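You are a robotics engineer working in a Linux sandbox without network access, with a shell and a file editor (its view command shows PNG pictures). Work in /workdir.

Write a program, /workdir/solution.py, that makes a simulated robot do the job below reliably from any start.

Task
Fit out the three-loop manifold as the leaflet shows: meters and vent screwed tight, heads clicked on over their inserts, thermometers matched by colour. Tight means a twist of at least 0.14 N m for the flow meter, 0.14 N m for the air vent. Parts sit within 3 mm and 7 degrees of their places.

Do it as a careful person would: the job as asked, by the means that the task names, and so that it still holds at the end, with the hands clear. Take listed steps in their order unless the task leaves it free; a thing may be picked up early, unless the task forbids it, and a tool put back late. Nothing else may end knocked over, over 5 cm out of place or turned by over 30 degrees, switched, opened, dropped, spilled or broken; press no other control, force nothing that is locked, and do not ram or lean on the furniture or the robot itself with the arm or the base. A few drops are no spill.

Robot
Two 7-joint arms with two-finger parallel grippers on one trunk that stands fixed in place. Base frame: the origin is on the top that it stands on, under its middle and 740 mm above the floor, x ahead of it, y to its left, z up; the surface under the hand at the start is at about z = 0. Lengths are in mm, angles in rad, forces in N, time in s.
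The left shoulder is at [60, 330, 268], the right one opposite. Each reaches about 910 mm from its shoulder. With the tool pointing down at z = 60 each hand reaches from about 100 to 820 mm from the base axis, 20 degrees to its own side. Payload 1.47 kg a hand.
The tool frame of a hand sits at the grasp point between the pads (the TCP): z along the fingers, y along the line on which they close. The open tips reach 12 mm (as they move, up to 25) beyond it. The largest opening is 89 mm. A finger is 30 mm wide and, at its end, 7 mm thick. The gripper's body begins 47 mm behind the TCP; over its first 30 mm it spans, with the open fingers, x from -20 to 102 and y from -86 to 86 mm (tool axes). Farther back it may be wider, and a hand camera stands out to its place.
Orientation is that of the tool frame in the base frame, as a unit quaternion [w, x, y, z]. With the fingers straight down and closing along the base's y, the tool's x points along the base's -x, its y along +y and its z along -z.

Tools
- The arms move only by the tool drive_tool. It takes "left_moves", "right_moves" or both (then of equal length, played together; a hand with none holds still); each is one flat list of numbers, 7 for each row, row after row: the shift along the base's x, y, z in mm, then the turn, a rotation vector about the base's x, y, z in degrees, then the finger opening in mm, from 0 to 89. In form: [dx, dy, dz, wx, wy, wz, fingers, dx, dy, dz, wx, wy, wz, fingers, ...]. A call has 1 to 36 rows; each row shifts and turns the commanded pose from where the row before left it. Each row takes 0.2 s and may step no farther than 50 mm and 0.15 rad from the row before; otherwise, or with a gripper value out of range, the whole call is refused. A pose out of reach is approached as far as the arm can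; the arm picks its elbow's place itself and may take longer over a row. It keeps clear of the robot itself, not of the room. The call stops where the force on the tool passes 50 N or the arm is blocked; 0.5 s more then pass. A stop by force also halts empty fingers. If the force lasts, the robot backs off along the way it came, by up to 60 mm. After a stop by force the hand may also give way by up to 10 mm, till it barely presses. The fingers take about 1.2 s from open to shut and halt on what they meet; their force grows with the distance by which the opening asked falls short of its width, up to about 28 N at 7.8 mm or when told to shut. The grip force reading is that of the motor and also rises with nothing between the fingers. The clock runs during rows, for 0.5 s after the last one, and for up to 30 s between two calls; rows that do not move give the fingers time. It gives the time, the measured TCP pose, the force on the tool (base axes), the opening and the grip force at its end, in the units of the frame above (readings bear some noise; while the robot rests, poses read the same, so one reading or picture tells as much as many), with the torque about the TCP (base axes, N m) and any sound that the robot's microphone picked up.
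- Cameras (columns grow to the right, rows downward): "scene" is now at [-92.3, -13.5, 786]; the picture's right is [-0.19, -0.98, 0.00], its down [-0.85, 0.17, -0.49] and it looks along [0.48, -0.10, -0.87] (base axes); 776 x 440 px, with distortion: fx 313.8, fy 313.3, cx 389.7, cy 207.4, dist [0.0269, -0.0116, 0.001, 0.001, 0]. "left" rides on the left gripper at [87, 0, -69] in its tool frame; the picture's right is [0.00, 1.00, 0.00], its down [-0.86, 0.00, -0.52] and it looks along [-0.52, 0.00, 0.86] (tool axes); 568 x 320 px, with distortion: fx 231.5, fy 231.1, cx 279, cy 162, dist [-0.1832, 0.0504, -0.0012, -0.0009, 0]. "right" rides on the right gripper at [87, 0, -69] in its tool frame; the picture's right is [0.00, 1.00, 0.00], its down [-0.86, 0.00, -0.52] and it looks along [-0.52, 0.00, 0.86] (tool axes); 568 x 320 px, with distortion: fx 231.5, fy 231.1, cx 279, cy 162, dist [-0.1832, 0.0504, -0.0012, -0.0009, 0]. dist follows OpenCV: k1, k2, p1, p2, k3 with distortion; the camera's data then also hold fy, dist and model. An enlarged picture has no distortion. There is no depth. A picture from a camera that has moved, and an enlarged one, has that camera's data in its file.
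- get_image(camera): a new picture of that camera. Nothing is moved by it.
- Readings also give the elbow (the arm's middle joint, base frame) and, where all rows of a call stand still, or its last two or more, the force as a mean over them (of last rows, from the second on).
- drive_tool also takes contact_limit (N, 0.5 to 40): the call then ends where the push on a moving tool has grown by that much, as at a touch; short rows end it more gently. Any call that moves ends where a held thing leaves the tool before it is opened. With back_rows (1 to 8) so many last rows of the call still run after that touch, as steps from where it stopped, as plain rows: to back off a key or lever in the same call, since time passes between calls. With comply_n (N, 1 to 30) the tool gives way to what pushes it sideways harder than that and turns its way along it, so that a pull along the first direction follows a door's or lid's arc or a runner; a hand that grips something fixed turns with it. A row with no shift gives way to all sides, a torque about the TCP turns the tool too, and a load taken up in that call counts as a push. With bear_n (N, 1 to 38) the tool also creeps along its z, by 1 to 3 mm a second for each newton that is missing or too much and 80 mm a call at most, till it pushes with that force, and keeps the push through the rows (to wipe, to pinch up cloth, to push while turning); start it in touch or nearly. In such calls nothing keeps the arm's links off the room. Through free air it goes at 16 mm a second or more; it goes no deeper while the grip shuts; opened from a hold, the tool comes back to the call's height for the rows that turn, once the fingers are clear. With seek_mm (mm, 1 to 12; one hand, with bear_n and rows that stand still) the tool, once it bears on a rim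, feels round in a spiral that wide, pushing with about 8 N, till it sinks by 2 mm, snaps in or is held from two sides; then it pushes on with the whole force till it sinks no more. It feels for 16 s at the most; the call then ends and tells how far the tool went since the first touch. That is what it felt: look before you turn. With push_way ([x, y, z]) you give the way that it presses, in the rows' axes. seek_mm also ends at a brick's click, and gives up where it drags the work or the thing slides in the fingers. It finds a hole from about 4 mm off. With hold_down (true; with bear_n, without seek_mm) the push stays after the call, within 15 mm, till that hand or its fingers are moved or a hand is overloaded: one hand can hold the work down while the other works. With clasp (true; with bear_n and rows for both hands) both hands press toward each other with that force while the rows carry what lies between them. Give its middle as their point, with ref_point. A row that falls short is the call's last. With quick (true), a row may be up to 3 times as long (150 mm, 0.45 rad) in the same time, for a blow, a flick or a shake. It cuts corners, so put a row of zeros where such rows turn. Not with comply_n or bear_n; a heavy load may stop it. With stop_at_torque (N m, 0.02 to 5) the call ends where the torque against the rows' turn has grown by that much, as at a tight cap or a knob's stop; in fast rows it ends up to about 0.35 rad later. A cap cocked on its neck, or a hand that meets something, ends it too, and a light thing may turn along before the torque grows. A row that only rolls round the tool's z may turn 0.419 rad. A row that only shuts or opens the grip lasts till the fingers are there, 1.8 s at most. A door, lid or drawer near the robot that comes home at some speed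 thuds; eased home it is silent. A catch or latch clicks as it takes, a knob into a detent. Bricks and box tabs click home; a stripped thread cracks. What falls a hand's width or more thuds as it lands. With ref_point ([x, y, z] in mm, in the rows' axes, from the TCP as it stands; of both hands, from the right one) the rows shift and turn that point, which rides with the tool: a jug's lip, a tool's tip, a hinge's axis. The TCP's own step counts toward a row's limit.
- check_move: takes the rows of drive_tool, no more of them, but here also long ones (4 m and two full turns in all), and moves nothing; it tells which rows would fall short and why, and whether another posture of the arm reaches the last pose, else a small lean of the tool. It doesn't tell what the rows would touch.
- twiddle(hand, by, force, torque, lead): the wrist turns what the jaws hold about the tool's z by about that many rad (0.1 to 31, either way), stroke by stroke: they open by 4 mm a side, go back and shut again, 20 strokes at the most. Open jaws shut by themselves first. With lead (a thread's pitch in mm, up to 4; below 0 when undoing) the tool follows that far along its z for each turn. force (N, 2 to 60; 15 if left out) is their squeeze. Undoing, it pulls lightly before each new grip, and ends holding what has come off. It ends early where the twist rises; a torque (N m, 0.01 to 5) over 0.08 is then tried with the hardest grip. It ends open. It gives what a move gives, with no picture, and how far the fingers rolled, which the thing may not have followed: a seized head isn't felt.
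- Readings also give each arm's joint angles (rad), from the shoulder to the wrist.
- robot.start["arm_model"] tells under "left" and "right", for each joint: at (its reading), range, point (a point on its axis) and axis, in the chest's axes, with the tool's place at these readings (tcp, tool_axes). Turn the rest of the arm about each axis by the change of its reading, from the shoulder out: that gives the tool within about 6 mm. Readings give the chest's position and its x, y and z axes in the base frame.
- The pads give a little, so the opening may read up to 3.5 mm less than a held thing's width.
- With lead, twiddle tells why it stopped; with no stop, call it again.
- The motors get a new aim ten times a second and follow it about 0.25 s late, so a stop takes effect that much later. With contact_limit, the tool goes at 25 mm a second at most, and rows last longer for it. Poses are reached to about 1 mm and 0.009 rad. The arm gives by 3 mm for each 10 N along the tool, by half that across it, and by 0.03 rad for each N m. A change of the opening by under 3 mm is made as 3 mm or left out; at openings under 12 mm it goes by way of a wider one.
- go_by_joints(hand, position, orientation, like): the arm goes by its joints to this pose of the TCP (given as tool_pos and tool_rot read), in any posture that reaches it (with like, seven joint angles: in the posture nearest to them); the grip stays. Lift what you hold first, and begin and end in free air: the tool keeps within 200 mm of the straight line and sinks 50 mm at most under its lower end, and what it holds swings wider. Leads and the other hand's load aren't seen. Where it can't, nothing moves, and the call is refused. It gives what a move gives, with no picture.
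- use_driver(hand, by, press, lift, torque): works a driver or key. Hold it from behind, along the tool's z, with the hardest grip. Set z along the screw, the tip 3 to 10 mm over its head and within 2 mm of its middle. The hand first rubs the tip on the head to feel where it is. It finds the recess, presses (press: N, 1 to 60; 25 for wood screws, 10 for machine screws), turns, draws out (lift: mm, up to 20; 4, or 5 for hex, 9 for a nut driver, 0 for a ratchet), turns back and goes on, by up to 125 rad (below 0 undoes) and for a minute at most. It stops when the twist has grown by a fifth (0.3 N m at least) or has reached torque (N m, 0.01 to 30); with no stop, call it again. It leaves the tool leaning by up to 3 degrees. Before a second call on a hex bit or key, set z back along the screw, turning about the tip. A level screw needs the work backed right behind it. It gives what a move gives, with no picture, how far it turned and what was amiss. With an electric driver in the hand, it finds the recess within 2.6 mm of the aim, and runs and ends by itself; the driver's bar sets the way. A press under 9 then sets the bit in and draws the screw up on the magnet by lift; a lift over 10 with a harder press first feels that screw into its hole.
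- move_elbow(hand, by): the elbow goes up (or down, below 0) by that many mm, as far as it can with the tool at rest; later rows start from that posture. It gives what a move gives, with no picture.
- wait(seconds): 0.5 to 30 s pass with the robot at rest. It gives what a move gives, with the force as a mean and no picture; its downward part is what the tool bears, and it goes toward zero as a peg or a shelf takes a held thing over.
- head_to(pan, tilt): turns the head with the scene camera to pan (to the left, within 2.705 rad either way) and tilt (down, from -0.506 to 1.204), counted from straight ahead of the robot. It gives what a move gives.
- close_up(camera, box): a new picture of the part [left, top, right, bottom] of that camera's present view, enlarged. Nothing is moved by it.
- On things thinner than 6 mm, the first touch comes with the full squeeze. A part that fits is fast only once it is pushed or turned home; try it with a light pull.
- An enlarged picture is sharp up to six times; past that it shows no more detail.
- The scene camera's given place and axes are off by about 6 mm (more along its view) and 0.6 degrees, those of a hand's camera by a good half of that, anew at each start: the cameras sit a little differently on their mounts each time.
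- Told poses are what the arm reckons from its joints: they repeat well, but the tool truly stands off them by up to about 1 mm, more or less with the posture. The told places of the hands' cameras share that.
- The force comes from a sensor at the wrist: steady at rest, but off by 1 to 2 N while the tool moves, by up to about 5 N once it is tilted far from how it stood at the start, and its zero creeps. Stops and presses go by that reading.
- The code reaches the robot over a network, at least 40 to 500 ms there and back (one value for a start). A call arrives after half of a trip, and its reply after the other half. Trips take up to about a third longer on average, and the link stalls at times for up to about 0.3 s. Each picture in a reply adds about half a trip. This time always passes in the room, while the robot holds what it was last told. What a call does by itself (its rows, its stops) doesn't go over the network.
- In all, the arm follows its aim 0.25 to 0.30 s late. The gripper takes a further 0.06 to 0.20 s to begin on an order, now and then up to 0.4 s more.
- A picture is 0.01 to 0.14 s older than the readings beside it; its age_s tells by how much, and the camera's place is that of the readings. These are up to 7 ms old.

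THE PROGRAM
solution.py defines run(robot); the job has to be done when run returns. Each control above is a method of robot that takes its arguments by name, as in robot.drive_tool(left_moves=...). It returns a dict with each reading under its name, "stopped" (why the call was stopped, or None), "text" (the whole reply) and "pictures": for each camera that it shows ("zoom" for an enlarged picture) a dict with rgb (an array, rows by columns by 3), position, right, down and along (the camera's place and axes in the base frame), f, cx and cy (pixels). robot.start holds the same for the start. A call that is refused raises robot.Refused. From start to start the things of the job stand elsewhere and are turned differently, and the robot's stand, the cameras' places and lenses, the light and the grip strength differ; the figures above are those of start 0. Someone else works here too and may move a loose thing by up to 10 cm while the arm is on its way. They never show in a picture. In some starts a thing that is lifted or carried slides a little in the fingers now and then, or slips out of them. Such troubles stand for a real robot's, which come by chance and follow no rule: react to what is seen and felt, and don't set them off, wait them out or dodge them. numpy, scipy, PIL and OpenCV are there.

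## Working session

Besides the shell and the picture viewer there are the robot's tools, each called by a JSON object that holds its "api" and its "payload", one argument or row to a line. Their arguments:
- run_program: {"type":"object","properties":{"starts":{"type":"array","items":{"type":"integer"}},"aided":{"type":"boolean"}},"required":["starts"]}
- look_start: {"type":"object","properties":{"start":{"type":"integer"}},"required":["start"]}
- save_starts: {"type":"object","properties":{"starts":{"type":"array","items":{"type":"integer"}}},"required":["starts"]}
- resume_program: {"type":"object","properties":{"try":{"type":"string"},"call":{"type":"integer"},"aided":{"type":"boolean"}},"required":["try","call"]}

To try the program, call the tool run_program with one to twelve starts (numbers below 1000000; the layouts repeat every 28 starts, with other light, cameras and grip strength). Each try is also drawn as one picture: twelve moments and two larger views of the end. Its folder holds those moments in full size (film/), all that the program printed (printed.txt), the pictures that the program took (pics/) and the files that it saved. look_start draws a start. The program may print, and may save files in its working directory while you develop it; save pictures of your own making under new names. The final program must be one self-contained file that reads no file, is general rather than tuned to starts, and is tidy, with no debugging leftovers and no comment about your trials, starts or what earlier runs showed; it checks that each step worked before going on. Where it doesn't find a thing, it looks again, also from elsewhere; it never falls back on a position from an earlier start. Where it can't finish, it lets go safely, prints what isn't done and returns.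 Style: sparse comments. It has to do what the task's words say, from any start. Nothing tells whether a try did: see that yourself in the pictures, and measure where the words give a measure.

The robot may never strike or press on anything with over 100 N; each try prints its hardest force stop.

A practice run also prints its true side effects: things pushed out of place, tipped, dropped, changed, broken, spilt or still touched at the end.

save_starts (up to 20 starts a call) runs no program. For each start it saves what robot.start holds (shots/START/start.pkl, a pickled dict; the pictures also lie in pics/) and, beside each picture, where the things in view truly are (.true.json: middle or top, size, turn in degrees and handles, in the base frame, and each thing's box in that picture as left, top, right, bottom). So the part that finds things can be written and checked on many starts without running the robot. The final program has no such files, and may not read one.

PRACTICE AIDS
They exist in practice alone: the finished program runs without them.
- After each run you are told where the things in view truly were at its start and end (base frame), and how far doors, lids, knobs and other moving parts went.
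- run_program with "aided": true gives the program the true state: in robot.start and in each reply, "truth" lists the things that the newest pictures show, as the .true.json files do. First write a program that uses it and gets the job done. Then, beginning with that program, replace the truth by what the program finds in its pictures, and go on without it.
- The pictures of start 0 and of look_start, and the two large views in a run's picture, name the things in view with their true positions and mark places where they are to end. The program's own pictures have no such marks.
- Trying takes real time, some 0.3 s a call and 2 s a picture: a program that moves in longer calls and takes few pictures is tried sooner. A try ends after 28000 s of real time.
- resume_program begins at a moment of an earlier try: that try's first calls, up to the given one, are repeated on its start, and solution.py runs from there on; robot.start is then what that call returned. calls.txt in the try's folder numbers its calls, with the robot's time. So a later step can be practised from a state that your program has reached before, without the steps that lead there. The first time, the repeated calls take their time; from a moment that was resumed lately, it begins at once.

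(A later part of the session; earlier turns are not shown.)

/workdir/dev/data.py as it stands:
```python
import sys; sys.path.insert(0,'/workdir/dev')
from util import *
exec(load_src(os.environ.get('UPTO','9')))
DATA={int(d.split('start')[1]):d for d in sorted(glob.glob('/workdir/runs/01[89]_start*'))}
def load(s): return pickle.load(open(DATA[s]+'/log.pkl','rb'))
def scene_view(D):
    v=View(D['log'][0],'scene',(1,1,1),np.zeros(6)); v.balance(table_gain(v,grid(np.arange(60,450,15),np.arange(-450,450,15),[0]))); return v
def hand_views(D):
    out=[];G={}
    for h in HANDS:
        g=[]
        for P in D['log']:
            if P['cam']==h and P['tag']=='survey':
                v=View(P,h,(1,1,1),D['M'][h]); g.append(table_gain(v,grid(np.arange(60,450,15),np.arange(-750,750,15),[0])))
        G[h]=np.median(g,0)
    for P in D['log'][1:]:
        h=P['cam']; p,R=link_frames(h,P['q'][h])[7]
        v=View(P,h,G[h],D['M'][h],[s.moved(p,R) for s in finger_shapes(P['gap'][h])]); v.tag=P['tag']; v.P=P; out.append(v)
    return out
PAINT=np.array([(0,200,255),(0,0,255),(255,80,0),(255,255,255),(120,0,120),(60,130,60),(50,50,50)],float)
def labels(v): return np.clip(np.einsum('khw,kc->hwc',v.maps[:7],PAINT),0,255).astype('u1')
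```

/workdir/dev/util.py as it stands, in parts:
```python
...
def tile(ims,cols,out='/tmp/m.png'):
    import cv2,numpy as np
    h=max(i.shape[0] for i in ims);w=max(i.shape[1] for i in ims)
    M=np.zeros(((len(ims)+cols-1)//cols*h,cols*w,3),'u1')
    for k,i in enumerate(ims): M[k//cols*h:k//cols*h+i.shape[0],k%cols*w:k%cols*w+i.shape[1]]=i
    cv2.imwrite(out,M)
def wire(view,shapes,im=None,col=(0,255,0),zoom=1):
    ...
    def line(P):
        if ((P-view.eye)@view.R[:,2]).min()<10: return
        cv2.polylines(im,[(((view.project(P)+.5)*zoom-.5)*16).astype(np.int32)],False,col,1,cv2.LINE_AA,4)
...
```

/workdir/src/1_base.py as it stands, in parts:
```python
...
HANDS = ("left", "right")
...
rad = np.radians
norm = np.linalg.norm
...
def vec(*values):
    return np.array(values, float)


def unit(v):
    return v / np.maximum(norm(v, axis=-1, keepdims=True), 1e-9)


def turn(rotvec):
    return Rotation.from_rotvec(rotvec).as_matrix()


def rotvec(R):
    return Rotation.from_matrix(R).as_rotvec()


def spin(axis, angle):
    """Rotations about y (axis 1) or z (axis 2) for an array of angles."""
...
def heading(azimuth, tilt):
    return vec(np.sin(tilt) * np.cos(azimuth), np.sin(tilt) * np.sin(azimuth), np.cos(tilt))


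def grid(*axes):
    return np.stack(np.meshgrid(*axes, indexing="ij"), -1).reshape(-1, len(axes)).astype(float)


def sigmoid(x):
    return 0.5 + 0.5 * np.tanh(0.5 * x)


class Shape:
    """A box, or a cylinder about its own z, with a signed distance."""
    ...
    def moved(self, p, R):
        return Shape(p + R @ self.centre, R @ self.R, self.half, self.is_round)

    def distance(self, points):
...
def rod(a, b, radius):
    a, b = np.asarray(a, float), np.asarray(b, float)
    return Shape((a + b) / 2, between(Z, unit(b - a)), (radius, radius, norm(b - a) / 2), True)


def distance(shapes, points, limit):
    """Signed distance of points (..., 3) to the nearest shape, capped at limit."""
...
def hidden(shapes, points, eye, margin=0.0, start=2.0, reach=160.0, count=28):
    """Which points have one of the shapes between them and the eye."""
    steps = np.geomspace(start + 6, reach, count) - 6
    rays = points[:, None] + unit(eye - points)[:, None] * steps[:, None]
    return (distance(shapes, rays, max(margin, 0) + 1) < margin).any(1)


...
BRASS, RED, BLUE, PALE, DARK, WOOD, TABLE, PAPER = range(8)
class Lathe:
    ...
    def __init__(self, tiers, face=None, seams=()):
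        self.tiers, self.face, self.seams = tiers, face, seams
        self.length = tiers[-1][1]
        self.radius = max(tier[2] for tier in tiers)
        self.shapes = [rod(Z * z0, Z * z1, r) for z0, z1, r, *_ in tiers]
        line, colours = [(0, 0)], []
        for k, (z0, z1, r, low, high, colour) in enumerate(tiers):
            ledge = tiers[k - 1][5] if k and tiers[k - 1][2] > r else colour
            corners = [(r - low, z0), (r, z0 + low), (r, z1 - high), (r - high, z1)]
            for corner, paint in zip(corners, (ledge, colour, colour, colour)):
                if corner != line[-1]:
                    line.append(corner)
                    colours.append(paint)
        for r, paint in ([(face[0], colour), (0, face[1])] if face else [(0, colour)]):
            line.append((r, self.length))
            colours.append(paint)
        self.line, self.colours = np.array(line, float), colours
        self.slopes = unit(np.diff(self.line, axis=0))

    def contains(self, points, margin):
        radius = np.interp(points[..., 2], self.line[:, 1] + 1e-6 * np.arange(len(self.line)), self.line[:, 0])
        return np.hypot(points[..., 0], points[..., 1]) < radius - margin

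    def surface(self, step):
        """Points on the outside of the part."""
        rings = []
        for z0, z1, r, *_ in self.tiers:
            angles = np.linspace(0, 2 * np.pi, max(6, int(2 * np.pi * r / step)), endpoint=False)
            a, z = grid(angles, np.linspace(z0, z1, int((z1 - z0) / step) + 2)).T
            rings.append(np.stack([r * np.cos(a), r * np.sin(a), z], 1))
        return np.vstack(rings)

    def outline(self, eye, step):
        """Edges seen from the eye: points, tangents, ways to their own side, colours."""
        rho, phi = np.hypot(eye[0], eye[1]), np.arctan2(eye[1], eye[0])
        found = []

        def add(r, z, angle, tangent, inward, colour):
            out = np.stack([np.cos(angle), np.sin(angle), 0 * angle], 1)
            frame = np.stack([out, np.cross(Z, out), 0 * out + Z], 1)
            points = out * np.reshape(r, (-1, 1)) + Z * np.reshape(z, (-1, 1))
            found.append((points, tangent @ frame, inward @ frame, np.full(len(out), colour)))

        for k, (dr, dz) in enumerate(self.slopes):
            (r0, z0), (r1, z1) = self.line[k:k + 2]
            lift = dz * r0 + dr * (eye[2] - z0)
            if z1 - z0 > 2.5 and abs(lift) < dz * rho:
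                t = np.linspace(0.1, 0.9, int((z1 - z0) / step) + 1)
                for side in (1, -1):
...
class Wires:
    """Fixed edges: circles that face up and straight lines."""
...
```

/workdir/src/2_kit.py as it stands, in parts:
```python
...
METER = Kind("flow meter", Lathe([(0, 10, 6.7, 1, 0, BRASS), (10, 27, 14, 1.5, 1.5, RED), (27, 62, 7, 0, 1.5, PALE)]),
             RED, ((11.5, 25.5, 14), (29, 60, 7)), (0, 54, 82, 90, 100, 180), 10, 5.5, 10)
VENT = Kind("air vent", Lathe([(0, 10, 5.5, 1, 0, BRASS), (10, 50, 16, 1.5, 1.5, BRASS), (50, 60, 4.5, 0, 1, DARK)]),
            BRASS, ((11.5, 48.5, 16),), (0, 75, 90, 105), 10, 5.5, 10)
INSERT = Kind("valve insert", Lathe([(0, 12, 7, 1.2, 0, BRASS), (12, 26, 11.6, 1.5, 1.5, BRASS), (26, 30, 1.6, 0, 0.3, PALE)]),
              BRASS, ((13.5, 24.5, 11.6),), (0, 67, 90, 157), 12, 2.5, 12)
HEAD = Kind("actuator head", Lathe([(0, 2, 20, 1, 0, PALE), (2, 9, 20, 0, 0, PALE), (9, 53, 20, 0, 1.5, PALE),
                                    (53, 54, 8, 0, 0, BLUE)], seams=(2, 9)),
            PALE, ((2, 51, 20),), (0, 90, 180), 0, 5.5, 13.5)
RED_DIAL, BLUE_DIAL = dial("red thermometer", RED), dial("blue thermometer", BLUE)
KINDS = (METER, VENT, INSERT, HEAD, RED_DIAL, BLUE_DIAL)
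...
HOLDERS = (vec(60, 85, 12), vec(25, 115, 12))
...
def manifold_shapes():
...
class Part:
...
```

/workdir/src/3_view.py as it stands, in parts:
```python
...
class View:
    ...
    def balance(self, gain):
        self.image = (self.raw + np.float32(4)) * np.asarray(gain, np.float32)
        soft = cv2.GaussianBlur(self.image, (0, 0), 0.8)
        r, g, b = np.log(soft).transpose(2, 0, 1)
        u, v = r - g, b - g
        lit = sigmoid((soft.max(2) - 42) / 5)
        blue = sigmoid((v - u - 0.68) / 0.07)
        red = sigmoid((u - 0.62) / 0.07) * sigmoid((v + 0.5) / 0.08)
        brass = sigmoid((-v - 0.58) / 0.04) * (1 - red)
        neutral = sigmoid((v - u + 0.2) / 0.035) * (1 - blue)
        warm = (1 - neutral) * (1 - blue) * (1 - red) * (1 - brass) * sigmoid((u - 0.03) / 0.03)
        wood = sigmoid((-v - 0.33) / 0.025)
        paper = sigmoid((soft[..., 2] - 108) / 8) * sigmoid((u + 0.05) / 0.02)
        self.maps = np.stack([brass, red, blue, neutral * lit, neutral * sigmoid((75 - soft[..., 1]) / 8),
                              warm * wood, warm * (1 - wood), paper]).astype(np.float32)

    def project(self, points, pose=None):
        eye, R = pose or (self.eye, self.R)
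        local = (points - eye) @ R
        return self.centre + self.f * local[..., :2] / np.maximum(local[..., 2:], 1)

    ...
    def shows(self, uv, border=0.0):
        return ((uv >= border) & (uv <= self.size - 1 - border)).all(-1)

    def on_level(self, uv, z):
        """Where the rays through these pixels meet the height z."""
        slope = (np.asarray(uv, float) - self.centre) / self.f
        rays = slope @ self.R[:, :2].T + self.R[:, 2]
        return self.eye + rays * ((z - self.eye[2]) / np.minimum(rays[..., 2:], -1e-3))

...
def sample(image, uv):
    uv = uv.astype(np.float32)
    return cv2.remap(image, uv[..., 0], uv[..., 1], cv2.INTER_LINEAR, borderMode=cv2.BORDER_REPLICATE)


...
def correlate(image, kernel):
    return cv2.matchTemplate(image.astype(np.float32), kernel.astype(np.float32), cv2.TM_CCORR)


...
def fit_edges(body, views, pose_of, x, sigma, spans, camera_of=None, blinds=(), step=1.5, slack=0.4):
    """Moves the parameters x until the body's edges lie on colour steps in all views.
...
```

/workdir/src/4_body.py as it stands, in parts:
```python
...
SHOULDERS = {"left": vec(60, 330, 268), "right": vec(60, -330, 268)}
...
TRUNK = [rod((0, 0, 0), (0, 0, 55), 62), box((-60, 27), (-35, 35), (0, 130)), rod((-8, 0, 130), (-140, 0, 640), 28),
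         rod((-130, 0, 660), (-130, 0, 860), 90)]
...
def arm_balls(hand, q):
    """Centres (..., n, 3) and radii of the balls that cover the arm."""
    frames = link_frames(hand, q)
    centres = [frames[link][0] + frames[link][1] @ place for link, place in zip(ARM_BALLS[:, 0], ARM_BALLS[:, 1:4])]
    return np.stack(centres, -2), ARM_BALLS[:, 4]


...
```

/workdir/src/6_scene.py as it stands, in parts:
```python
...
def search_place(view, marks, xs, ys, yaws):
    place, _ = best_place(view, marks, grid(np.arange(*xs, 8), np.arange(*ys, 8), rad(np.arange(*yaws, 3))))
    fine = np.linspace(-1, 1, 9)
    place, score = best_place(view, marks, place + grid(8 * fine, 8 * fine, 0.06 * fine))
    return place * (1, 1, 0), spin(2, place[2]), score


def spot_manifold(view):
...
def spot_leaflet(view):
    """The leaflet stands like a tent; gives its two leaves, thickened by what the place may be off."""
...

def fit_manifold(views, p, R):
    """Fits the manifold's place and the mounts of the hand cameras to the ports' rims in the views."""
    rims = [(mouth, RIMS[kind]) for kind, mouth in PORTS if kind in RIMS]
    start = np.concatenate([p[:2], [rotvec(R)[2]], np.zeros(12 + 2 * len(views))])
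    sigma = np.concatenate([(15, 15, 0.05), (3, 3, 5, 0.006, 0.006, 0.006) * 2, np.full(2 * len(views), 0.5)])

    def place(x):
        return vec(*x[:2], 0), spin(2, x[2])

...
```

View /tmp/m.png

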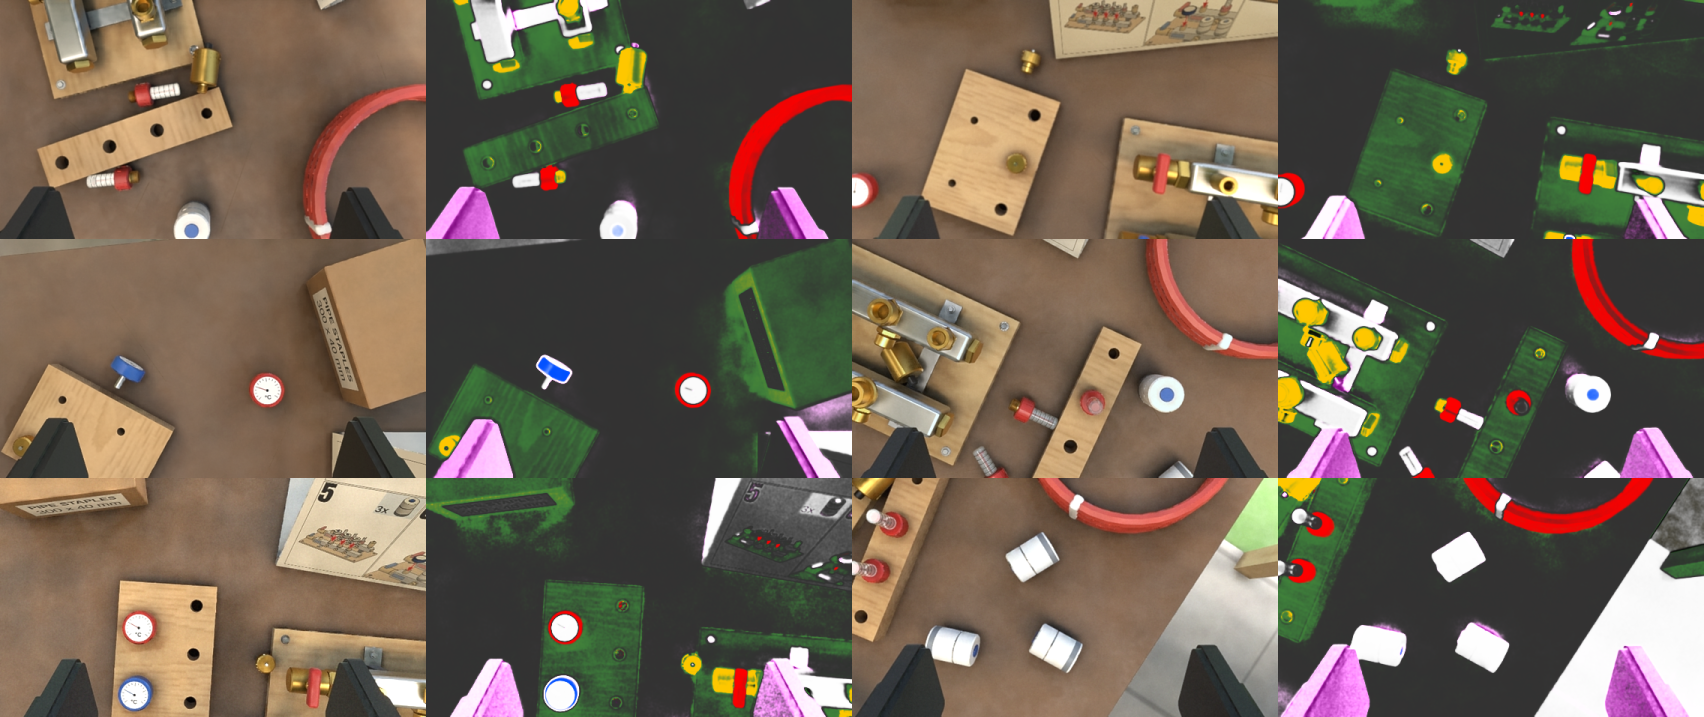

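```bash
cd /workdir && python3 - <<'E'
p='src/1_base.py'; s=open(p).read()
s=s.replace("""        self.slopes = unit(np.diff(self.line, axis=0))

""","""        self.slopes = unit(np.diff(self.line, axis=0))
        self.sprites = self.draw_sprites()

    def draw_sprites(self, count=72):
        \"\"\"For 25 angles off the axis: even samples of what is seen (from the middle), their colours and the area.\"\"\"
        patches = []
        for k, (dr, dz) in enumerate(self.slopes):
            length = norm(self.line[k + 1] - self.line[k])
            rings = int(length / 2.5) + 1
            share, angle = grid((np.arange(rings) + 0.5) / rings, np.arange(0, 2 * np.pi, np.pi / 16)).T
            r, z = (self.line[k] + share[:, None] * (self.line[k + 1] - self.line[k])).T
            patches.append((np.stack([r * np.cos(angle), r * np.sin(angle), z], 1), r * np.pi / 16 * length / rings,
                            np.stack([dz * np.cos(angle), dz * np.sin(angle), 0 * z - dr], 1),
                            np.full(len(z), self.colours[k])))
        points, areas, normals, colours = (np.concatenate(column) for column in zip(*patches))
        sprites = []
        for tilt in np.linspace(0, np.pi, 25):
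            toward = heading(0, tilt)
            covered = self.contains(points[:, None] + np.geomspace(1, 60, 16)[:, None] * toward, 0.3).any(1)
            total = np.cumsum(areas * np.maximum(normals @ toward, 0) * ~covered)
            chosen = np.searchsorted(total, total[-1] * (np.arange(1, count + 1) * 0.618034 % 1))
            sprites.append((points[chosen] - Z * self.length / 2, colours[chosen], total[-1]))
        return [np.array(column) for column in zip(*sprites)]

    def rest_height(self, up):
        \"\"\"The height of the middle over a level top, where up is the axis's upward part.\"\"\"
        up = np.asarray(up)[..., None]
        r, z = self.line.T
        return (r * np.sqrt(np.maximum(1 - up ** 2, 0)) - (z - self.length / 2) * up).max(-1)

""")
open(p,'w').write(s)
E
cat > src/7_find.py <<'E'


# ---------------------------------------------------------------- finding loose things

LOOKALIKES = {RED: (METER, RED_DIAL), BLUE: (BLUE_DIAL, HEAD), PALE: (HEAD,), BRASS: (VENT, INSERT)}


def silhouette(view, shapes, margin=0.0):
    """The pixels that these shapes cover."""
    mask = np.zeros(view.raw.shape[:2], np.uint8)
    angles = np.linspace(0, 2 * np.pi, 20, endpoint=False)
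    rings = np.vstack([np.stack([np.cos(angles), np.sin(angles), 0 * angles + z], 1) for z in (-1, 1)])
    for shape in shapes:
        corners = rings if shape.is_round else grid((-1, 1), (-1, 1), (-1, 1))
        points = shape.centre + (corners * (shape.half + margin)) @ shape.R.T
        points = np.linspace(points, points[::-1], 5).reshape(-1, 3)
        points = points[(points - view.eye) @ view.R[:, 2] > 15]
        if len(points) > 2:
            cv2.fillConvexPoly(mask, cv2.convexHull(view.project(points).round().astype(np.int32)), 1)
    return mask.astype(bool)


class Evidence:
    """For each pixel of a view and each colour: how much it speaks for a new part of that colour there."""

    def __init__(self, view, known):
        self.view = view
        self.grain = view.f / max(view.eye[2] - 15, 60)
        self.votes = 2 * view.maps[:DARK + 1] - 1
        self.votes[DARK] *= 0.3
        side = int(70 * self.grain)
        wide = cv2.morphologyEx(np.uint8(view.maps[PALE] > 0.4), cv2.MORPH_OPEN, np.ones((side, side), np.uint8))
        self.votes[PALE][cv2.dilate(wide, np.ones((5, 5), np.uint8)) > 0] = -0.1
        mask = silhouette(view, known, 1.5)
        self.votes[:, mask] = 0.25 * self.votes[:, mask] - 0.15
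        self.blind = silhouette(view, view.blinds, 1.5)
        self.votes[:, self.blind] = 0

    def explain(self, part):
        self.votes[:, silhouette(self.view, part.shapes, 1.0)] = -0.1

    def blobs(self, colour):
        """Patches of a colour that nothing explains: area, middle and spread, in mm on the table."""
        _, _, boxes, middles = cv2.connectedComponentsWithStats(np.uint8(self.votes[colour] > 0.3))
        least = 350 if colour == PALE else 60
        return [(box[4] / self.grain ** 2, middle, max(box[2:4]) / self.grain)
                for box, middle in zip(boxes[1:], middles[1:]) if box[4] > least * self.grain ** 2]

    def weigh(self, body, middles, axes):
        """For each pose of the body: the area that speaks for it less that against it, and the area in sight."""
        view, (points, colours, areas) = self.view, body.sprites
        toward = unit(view.eye - middles)
        along = np.clip((toward * axes).sum(1), -1, 1)
        k = np.round(np.arccos(along) / np.pi * 24).astype(int)
        side = unit(toward - along[:, None] * axes + 1e-6)
        frames = np.stack([side, np.cross(axes, side), axes], 1) @ view.R
        centres = (middles - view.eye) @ view.R
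        seen = centres[:, None] + points[k] @ frames
        uv = view.centre + view.f * seen[..., :2] / np.maximum(seen[..., 2:], 20)
        u, v = np.moveaxis(np.clip(uv.round(), 0, view.size - 1).astype(int), -1, 0)
        shown = view.shows(uv) & ~self.blind[v, u]
        area = areas[k] * ((view.eye[2] - 15) / np.maximum(view.eye[2] - middles[:, 2], 60)) ** 2
        return area * (self.votes[colours[k], v, u] * shown).mean(1), area * shown.mean(1)


def guess_pose(kind, witnesses, view, uv, size, holders, dice):
    """The pose of a part of this kind round a pixel of a view that the witnesses speak for most."""
    body, count = kind.body, 2400
    tilts = rad(dice.choice(kind.tilts, count))
    axes = heading(dice.uniform(0, 2 * np.pi, count), tilts).T
    levels = dice.choice([0, 0, 0, 12, 24], count) - np.where(tilts == 0, dice.choice([0, kind.sunk], count), 0)
    heights = np.maximum(levels, 0) + body.rest_height(axes[:, 2])
    key = np.mean([tier[:2] for tier in body.tiers if tier[2] == body.radius]) - body.length / 2
    middles = view.on_level(uv, (heights + key * axes[:, 2])[:, None]) - key * axes
    middles[:, :2] += dice.normal(0, 1, (count, 2)) * dice.uniform(1, 0.25 * size, (count, 1))
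    for scatter in (3.0, 2.0, 1.3, 0.8, 0.5, 0):
        lift = middles[:, 2] - body.rest_height(axes[:, 2])
        odd = np.abs(np.arccos(np.clip(axes[:, 2:], -1, 1)) - rad(kind.tilts)).min(1)
        score = sum(witness.weigh(body, middles, axes)[0] for witness in witnesses)
        afloat = np.abs(lift) * (distance(holders, middles * (1, 1, 0), 40) >= 40) + 3 * np.maximum(-lift, 0)
        score = score - 2 * body.radius * (0.1 * afloat + 3 * np.minimum(odd, 0.3))
        best = np.argsort(-score)[:int(6 + 12 * scatter)]
        if scatter:
            rows = np.resize(best, 500)
            fresh = (np.arange(500) >= len(best))[:, None] * scatter
            toward = unit(view.eye - middles[rows])
            middles = middles[rows] + fresh * (dice.normal(0, 0.6, (500, 3)) + toward * dice.normal(0, 1.5, (500, 1)))
            axes = unit(axes[rows] + fresh * dice.normal(0, 0.05, (500, 3)))
    middle, axis = middles[best[0]], axes[best[0]]
    return Part(kind, middle - axis * body.length / 2, axis, score[best[0]])


def refine(part, views, blinds, sigma=(3, 3, 4, 0.15, 0.15), spans=(3.0, 1.5)):
    """Fits the part's edges to the views."""
    middle, R, half = part.middle, part.R, Z * part.kind.body.length / 2

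    def pose_of(x):
        turned = R @ turn(vec(*x[3:], 0))
        return middle + x[:3] - turned @ half, turned

    fit = fit_edges(part.kind.body, views, pose_of, np.zeros(5), vec(*sigma), spans, blinds=blinds)
    p, R = pose_of(fit.x)
    return Part(part.kind, p, R[:, 2], fit.support)


def band_contrast(head, views):
    """How much darker the place of a head's grey band is than the same place at its other end."""
    total = 0.0
    for view in views:
        toward = unit(view.eye - head.middle)
        side = toward - head.axis * (toward @ head.axis)
        around = [turn(head.axis * angle) @ unit(side) * 20 for angle in np.linspace(-0.7, 0.7, 7)]
        points = head.middle + np.array(around) + vec(-23, -21.5, -20, 20, 21.5, 23)[:, None, None] * head.axis
        uv = view.project(points)
        if view.shows(uv).all() and not hidden(view.blinds, points.reshape(-1, 3), view.eye, 0, 1, 400, 80).any():
            light = np.log(sample(view.image[..., 1], uv))
            total += (light[3:].mean() - light[:3].mean()) * norm(side)
    return total


def find_parts(views, known, holders, dice, near=None):
    """The loose parts in the views. near is a point and how far from it to search."""
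    witnesses = [Evidence(view, known) for view in views]
    found = []
    for colour, kinds in LOOKALIKES.items():
        tried = []
        for _ in range(24):
            blobs = [(area, uv, size, witness.view) for witness in witnesses for area, uv, size in witness.blobs(colour)]
            blobs = [(*blob, blob[3].on_level(blob[1], 20)) for blob in blobs if blob[2] < 170]
            blobs = [blob for blob in blobs if all(norm(blob[4] - spot) > 10 for spot in tried)
                     and (near is None or norm((blob[4] - near[0])[:2]) < near[1])]
            if not blobs:
                break
            _, uv, size, view, spot = max(blobs, key=lambda blob: blob[0])
            tried.append(spot)
            present = [witness for witness in witnesses if witness.view.shows(witness.view.project(spot), -15)]
            guess = max((guess_pose(kind, present, view, uv, size, holders, dice) for kind in kinds),
                        key=lambda part: part.score)
            pictures = [witness.view for witness in present]
            if guess.kind is HEAD and abs(guess.axis[2]) < 0.5 and band_contrast(guess, pictures) < 0:
                guess = Part(HEAD, guess.p + guess.axis * HEAD.body.length, -guess.axis)
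            blinds = known + holders + [shape for other in found for shape in other.shapes]
            part = refine(guess, pictures, blinds)
            votes, area = np.array([witness.weigh(part.kind.body, part.middle[None], part.axis[None])
                                    for witness in present])[:, :, 0].T
            whole = part.kind.body.sprites[2].min()
            part.info = (guess, votes.sum() / max(area.sum(), 1), area.sum() / whole)
            if votes.sum() > max(0.25 * area.sum(), 0.25 * whole) and part.score > 0.3:
                part.sightings = int((area > 0.6 * whole).sum())
                found.append(part)
                for witness in witnesses:
                    witness.explain(part)
            else:
                REJECTS.append(part)
    return found

REJECTS = []


def find_holder(half, views, known, before=None):
    """Where a wooden holder of this half size lies; with a place before, it stays unless the views tell otherwise."""
    cell = 3.0
    centre = np.mean([view.on_level(view.centre, 0) for view in views], 0) if before is None else before.centre
    xs, ys = (centre[k] + cell * np.arange(-span, span + 1) for k, span in enumerate((140, 160) if before is None else (85, 85)))
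    points = grid(xs, ys, [2 * half[2]])
    votes, count = np.zeros(len(points)), np.full(len(points), 0.3)
    for view in views:
        uv = view.project(points)
        u, v = np.clip(uv.round(), 0, view.size - 1).astype(int).T
        shown = view.shows(uv) & ~silhouette(view, view.blinds + known, 1.5)[v, u]
        votes += shown * (view.maps[WOOD][v, u] - view.maps[TABLE][v, u])
        count += shown
    votes = (votes / count).reshape(len(xs), len(ys))
    reach = int((norm(half[:2]) + 16) / cell)
    ticks = cell * np.arange(-reach, reach + 1)
    offsets = grid(xs[reach:-reach], ys[reach:-reach]) - centre[:2]
    start = 0.0 if before is None else rotvec(before.R)[2]
    best = (-np.inf,)
    for angle in rad(np.arange(-90, 90, 3)):
        R = spin(2, start + angle)
        edge = (np.abs(grid(ticks, ticks, [0]) @ R) - half)[:, :2].max(1).reshape(len(ticks), -1)
        kernel = np.where(edge < 0, np.clip(-edge / cell, 0, 1) * (0.4 + 0.6 * (edge > -15)), -np.clip(edge / cell, 0, 1) * (edge < 15))
        score = correlate(votes, kernel / np.abs(kernel).sum()).ravel()
        if before is not None:
            score = score - 0.0002 * norm(offsets, axis=1) - 0.02 * abs(angle)
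        if score.max() > best[0]:
            best = score.max(), vec(*centre[:2] + offsets[score.argmax()], half[2]), R
    score, p, R = best
    if before is None and score < 0.3:
        return None
    corners = np.array([(-1, -1, 1), (1, -1, 1), (1, 1, 1), (-1, 1, 1)]) * half
    lines = [(a, b, np.cross(Z, unit(b - a)), WOOD) for a, b in zip(corners, np.roll(corners, -1, 0))]
    fit = fit_edges(Wires(lines=lines), views, lambda x: (p + vec(*x[:2], 0), R @ spin(2, x[2])), np.zeros(3),
                    vec(3, 3, 0.03), (4.0, 2.0), blinds=known)
    holder = Shape(p + vec(*fit.x[:2], 0), R @ spin(2, fit.x[2]), half)
    holder.info = score, fit.support
    return holder
E
python3 - <<'E'
p='/workdir/src/6_scene.py'; s=open(p).read()
s=s.replace('''def fit_manifold(''','''def spot_clutter(view):
    """The staple carton and the coil of pipe, where they are in sight."""
    shapes = []
    top = grid(np.linspace(-48, 48, 5), np.linspace(-73, 73, 7), [70])
    beside = np.vstack([grid([68], np.linspace(-73, 73, 7), [70]), grid([-66], np.linspace(-73, 73, 7), [0])])
    ends = grid(np.linspace(-48, 48, 5), (-1, 1), (0, 70)) * (1, 92, 1)
    marks = [(WOOD, 1, top), (WOOD, -0.5, beside), (WOOD, -0.4, ends), (TABLE, 0.2, beside)]
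    p, R, score = search_place(view, marks, (450, 760), (-750, 750), (-24, 25))
    if score > 0.5:
        shapes.append(box((-63, 63), (-88, 88), (0, 74)).moved(p, R))
    ring = heading(np.linspace(0, 2 * np.pi, 24, endpoint=False), np.full(24, np.pi / 2)).T
    marks = [(RED, 0.5, ring * 112 + 40 * Z), (RED, 0.5, ring * 122 + 35 * Z), (RED, -0.5, ring * 75 + 35 * Z)]
    p, _, score2 = search_place(view, marks, (400, 800), (-800, 800), (0, 1))
    if score2 > 0.25:
        shapes += [rod(p + 120 * a + 25 * Z, p + 120 * b + 25 * Z, 27) for a, b in zip(ring[::2], np.roll(ring, -3, 0)[::2])]
    spot_clutter.info = score, score2
    return shapes


def fit_manifold(''')
open(p,'w').write(s)
E
cat > /tmp/a.py <<'E'
exec(open('/workdir/dev/data.py').read())
ims=[]
for s in DATA:
    D=load(s); v=scene_view(D); t0=time.time(); L=spot_clutter(v)
    lt=[(t['name'],t['centre']) for t in D['truth'] if 'carton' in t['name'] or 'coil' in t['name']]
    print(s,np.round(spot_clutter.info,2),[l.centre.round() for l in L if not l.is_round],np.mean([l.centre for l in L if l.is_round] or [0],0).round(),lt,round(time.time()-t0,2))
    ims.append(cv2.resize(wire(v,L)[80:330],None,fx=.7,fy=.7,interpolation=cv2.INTER_AREA))
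tile(ims,3)
E
python3 /tmp/a.py
```

```text
20 [0.69 0.67] [array([528., 266.,  37.])] [ 542. -618.   25.] [('staple carton', [520.0, 250.0, 35.0]), ('pipe coil', [540.0, -650.0, 24.0])] 1.13
24 [0.63 0.87] [array([544., 570.,  37.])] [ 562. -300.   25.] [('pipe coil', [590.0, -300.0, 24.0]), ('staple carton', [570.0, 600.0, 35.0])] 0.92
9 [0.6  0.83] [array([574., 302.,  37.])] [ 570. -588.   25.] [('staple carton', [570.0, 300.0, 35.0]), ('pipe coil', [590.0, -600.0, 24.0])] 0.86
0 [0.72 0.88] [array([568., 300.,  37.])] [ 574. -582.   25.] [('staple carton', [570.0, 300.0, 35.0]), ('pipe coil', [590.0, -600.0, 24.0])] 0.92
1 [0.63 0.88] [array([550., 590.,  37.])] [ 550. -284.   25.] [('staple carton', [570.0, 600.0, 35.0]), ('pipe coil', [590.0, -300.0, 24.0])] 0.93
12 [0.73 0.85] [array([552., 578.,  37.])] [ 562. -286.   25.] [('staple carton', [570.0, 600.0, 35.0]), ('pipe coil', [590.0, -300.0, 24.0])] 1.01
17 [0.52 0.87] [array([554., 538.,  37.])] [ 574. -340.   25.] [('staple carton', [570.0, 550.0, 35.0]), ('pipe coil', [590.0, -350.0, 24.0])] 0.97
19 [0.6 0.8] [array([518., 248.,  37.])] [ 546. -646.   25.] [('staple carton', [520.0, 250.0, 35.0]), ('pipe coil', [540.0, -650.0, 24.0])] 1.04
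2 [0.52 0.79] [array([504., 552.,  37.])] [ 570. -296.   25.] [('staple carton', [570.0, 600.0, 35.0]), ('pipe coil', [590.0, -300.0, 24.0])] 1.05
21 [0.58 0.66] [array([506., 282.,  37.])] [ 582. -602.   25.] [('staple carton', [570.0, 300.0, 35.0]), ('pipe coil', [590.0, -600.0, 24.0])] 1.02
23 [0.65 0.85] [array([570., 586.,  37.])] [ 574. -294.   25.] [('staple carton', [570.0, 600.0, 35.0]), ('pipe coil', [590.0, -300.0, 24.0])] 0.92
3 [0.68 0.79] [array([518., 248.,  37.])] [ 536. -644.   25.] [('staple carton', [520.0, 250.0, 35.0]), ('pipe coil', [540.0, -650.0, 24.0])] 1.01
5 [0.62 0.76] [array([506., 244.,  37.])] [ 530. -638.   25.] [('staple carton', [520.0, 250.0, 35.0]), ('pipe coil', [540.0, -650.0, 24.0])] 1.01
8 [0.8  0.87] [array([566., 292.,  37.])] [ 576. -596.   25.] [('staple carton', [570.0, 300.0, 35.0]), ('pipe coil', [590.0, -600.0, 24.0])] 1.05
```

View /tmp/m.png

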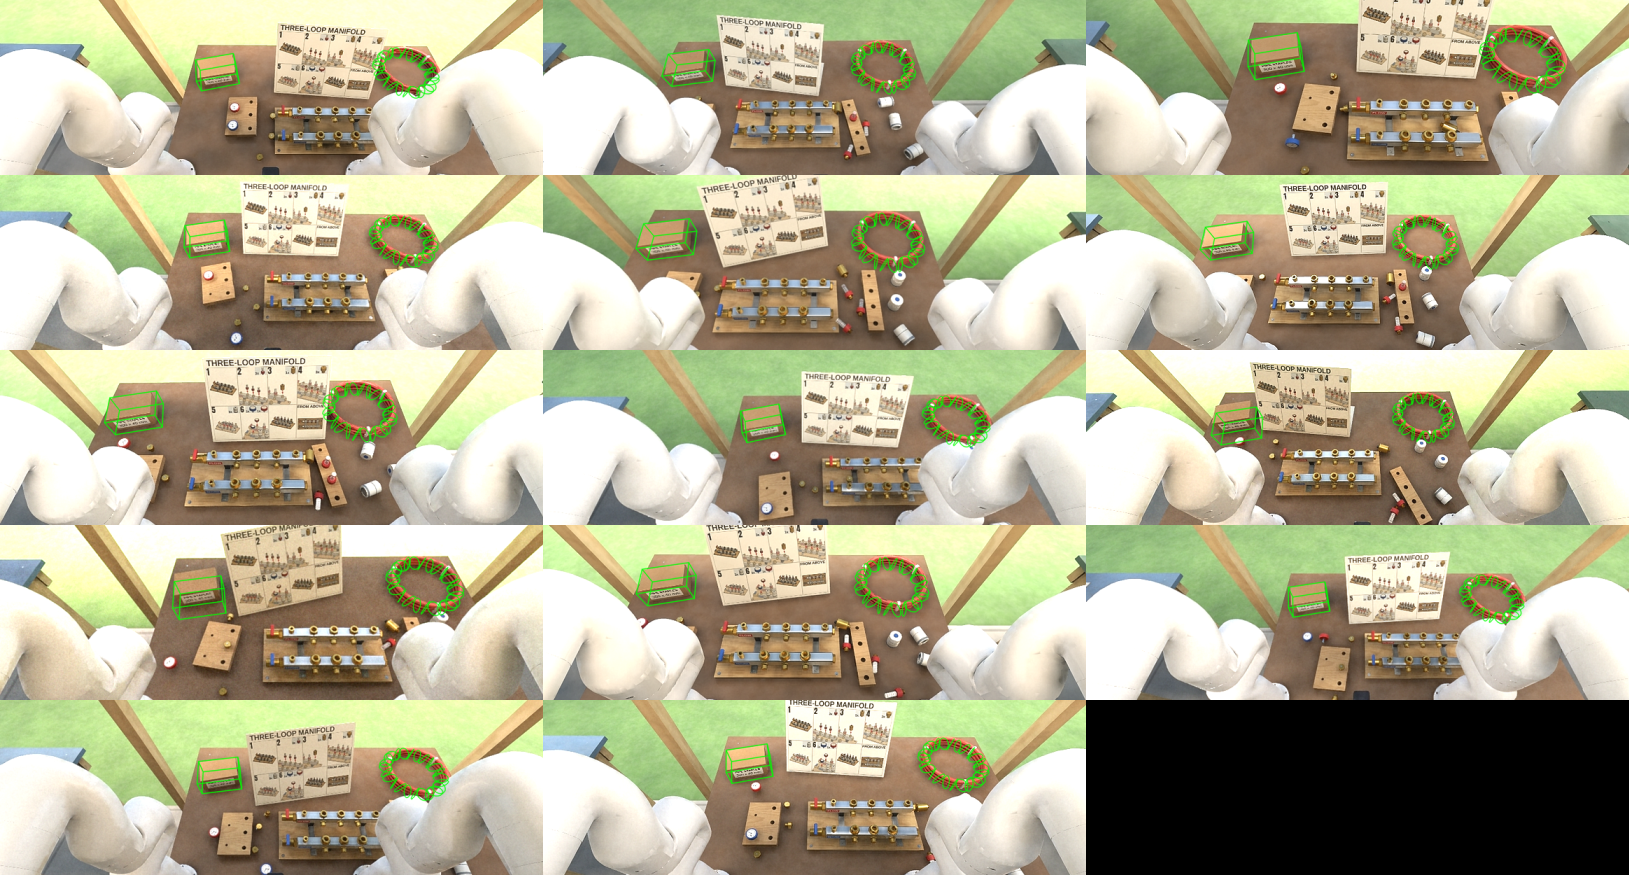

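```bash
cd /workdir && python3 - <<'E'
p='src/3_view.py'; s=open(p).read()
s=s.replace("wood = sigmoid((-v - 0.33) / 0.025)","wood = sigmoid((-v - 0.33) / 0.025 + (g - np.log(95)) / 0.08)")
open(p,'w').write(s)
p='src/6_scene.py'; s=open(p).read()
s=s.replace("[(RED, 0.5, ring * 112 + 40 * Z), (RED, 0.5, ring * 122 + 35 * Z), (RED, -0.5, ring * 75 + 35 * Z)]","[(RED, 0.5, ring * 110 + 22 * Z), (RED, 0.5, ring * 124 + 22 * Z), (RED, -0.5, ring * 75 + 22 * Z)]")
s=s.replace("marks = [(WOOD, 1, top), (WOOD, -0.5, beside), (WOOD, -0.4, ends), (TABLE, 0.2, beside)]","marks = [(WOOD, 1, top), (WOOD, -0.5, beside), (WOOD, -0.3, ends), (TABLE, 0.2, beside)]")
open(p,'w').write(s)
E
cat > /tmp/a.py <<'E'
exec(open('/workdir/dev/data.py').read())
for s in DATA:
    D=load(s); v=scene_view(D); t0=time.time(); L=spot_clutter(v)
    T={t['name']:vec(*t['centre']) for t in D['truth']}
    p,R,sc=spot_manifold(v); e=p-D['p']
    print(s,np.round(spot_clutter.info,2),[(l.centre-T['staple carton']-e)[:2].round() for l in L if not l.is_round],(np.mean([l.centre for l in L if l.is_round],0)-T['pipe coil']-e)[:2].round(),e[:2].round(),round(sc,1))
E
python3 /tmp/a.py
cat >> dev/data.py <<'E'
def fixed_shapes(D):
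    v=scene_view(D)
    man=[s.moved(D['p'],D['R']) for s in manifold_shapes()]
    return man, spot_leaflet(v)+spot_clutter(v)
def own(v):
    h=v.camera; c,r=arm_balls(h,v.P['q'][h]); sh=SHOULDERS[h]
    return [rod(sh,c[2],75)]
BASES=[rod(s*(1,1,0),s*(1,1,0)+12*Z,68) for s in SHOULDERS.values()]
NAMES={k.name:k for k in KINDS}
def true_parts(D): return [t for t in D['truth'] if t['name'] in NAMES]
E
cat > /tmp/b.py <<'E'
exec(open('/workdir/dev/data.py').read())
for s in DATA:
    D=load(s); V=[v for v in hand_views(D) if v.tag=='survey']; man,clut=fixed_shapes(D)
    T={t['name']:t for t in D['truth']}; out=[]
    for h,half,name in zip(HANDS,HOLDERS,('valve holder','meter holder')):
        t0=time.time(); H=find_holder(half,[v for v in V if v.camera==h],man+clut+TRUNK)
        if H is None: out.append('none'); continue
        out.append((list((H.centre-T[name]['centre'])[:2].round(1)),round((np.degrees(rotvec(H.R)[2])-T[name]['yaw']+45)%90-45,1),list(np.round(H.info,2)),round(time.time()-t0,1)))
    print(s,str(out).replace('np.float64','').replace('np.float32',''))
E
python3 /tmp/b.py
```

```text
20 [0.92 0.65] [array([ 6., 11.])] [4. 1.] [14. 13.] 4.2
24 [1.05 0.81] [array([-15.,  -8.])] [-5.  8.] [ -7. -14.] 4.7
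9 [1.11 0.78] [array([9., 2.])] [ -3. -10.] [3. 2.] 4.7
0 [0.97 0.84] [array([ 4., -4.])] [-8. -0.] [6. 4.] 4.5
1 [1.08 0.82] [array([-3., -6.])] [-11.   6.] [-11.   2.] 4.8
12 [0.83 0.8 ] [array([ -3., -10.])] [-13.  16.] [-5. -6.] 3.8
17 [0.98 0.79] [array([-12.,  -1.])] [-2. -3.] [2. 1.] 4.8
19 [1.11 0.77] [array([-5.,  8.])] [ 9. -2.] [11. -6.] 4.4
2 [1.02 0.72] [array([-10.,  -7.])] [-4.  3.] [ 0. -9.] 4.3
21 [1.08 0.62] [array([-8., -3.])] [  4. -13.] [-6.  3.] 4.4
23 [0.88 0.76] [array([10., -3.])] [-2. -1.] [ 4. -5.] 4.8
3 [1.11 0.75] [array([4., 6.])] [ 6. -4.] [ 4. -4.] 4.2
5 [0.9  0.74] [array([-1.,  5.])] [-1.  5.] [-3. -3.] 4.3
8 [0.95 0.82] [array([4., 2.])] [-4. -8.] [-0.  0.] 4.4
20 [([(1.2), (0.6)], (0.2), [(0.72), (0.83)], 0.2), ([(-0.2), (0.2)], (-0.0), [(0.78), (0.8)], 0.1)]
24 [([(0.8), (-0.2)], (-0.1), [(0.82), (0.86)], 0.2), ([(1.1), (-0.8)], (0.3), [(0.68), (0.87)], 0.1)]
9 [([(-0.2), (-0.2)], (-0.4), [(0.79), (0.91)], 0.2), ([(0.3), (-2.0)], (-0.2), [(0.78), (0.85)], 0.2)]
0 [([(0.6), (0.3)], (0.3), [(0.78), (0.87)], 0.2), ([(-0.9), (0.7)], (0.0), [(0.74), (0.86)], 0.2)]
1 [([(1.8), (-1.3)], (0.3), [(0.7), (0.81)], 0.2), ([(0.1), (1.0)], (0.3), [(0.79), (0.85)], 0.2)]
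12 [([(1.2), (0.6)], (0.3), [(0.82), (0.87)], 0.2), ([(-1.8), (0.2)], (-0.1), [(0.7), (0.89)], 0.2)]
17 [([(-1.6), (-0.7)], (0.3), [(0.84), (0.86)], 0.2), ([(0.1), (-0.1)], (0.0), [(0.64), (0.77)], 0.2)]
19 [([(-0.3), (0.0)], (-0.3), [(0.61), (0.73)], 0.2), ([(-0.5), (2.1)], (0.1), [(0.77), (0.87)], 0.1)]
2 [([(0.1), (-0.4)], (-0.5), [(0.81), (0.92)], 0.2), ([(1.0), (0.0)], (0.2), [(0.78), (0.89)], 0.2)]
21 [([(0.3), (-0.0)], (-0.4), [(0.8), (0.85)], 0.2), ([(0.6), (-0.9)], (0.1), [(0.81), (0.91)], 0.2)]
23 [([(0.8), (0.0)], (-0.2), [(0.82), (0.86)], 0.2), ([(-1.1), (0.2)], (0.1), [(0.72), (0.88)], 0.2)]
3 [([(0.5), (1.3)], (0.3), [(0.69), (0.79)], 0.2), ([(0.1), (0.5)], (-0.0), [(0.73), (0.84)], 0.2)]
5 [([(-1.1), (0.8)], (0.3), [(0.8), (0.84)], 0.2), ([(-0.9), (0.4)], (-0.0), [(0.75), (0.86)], 0.2)]
8 [([(-0.2), (0.5)], (-0.0), [(0.76), (0.83)], 0.2), ([(-0.8), (0.3)], (-0.2), [(0.71), (0.83)], 0.2)]
```

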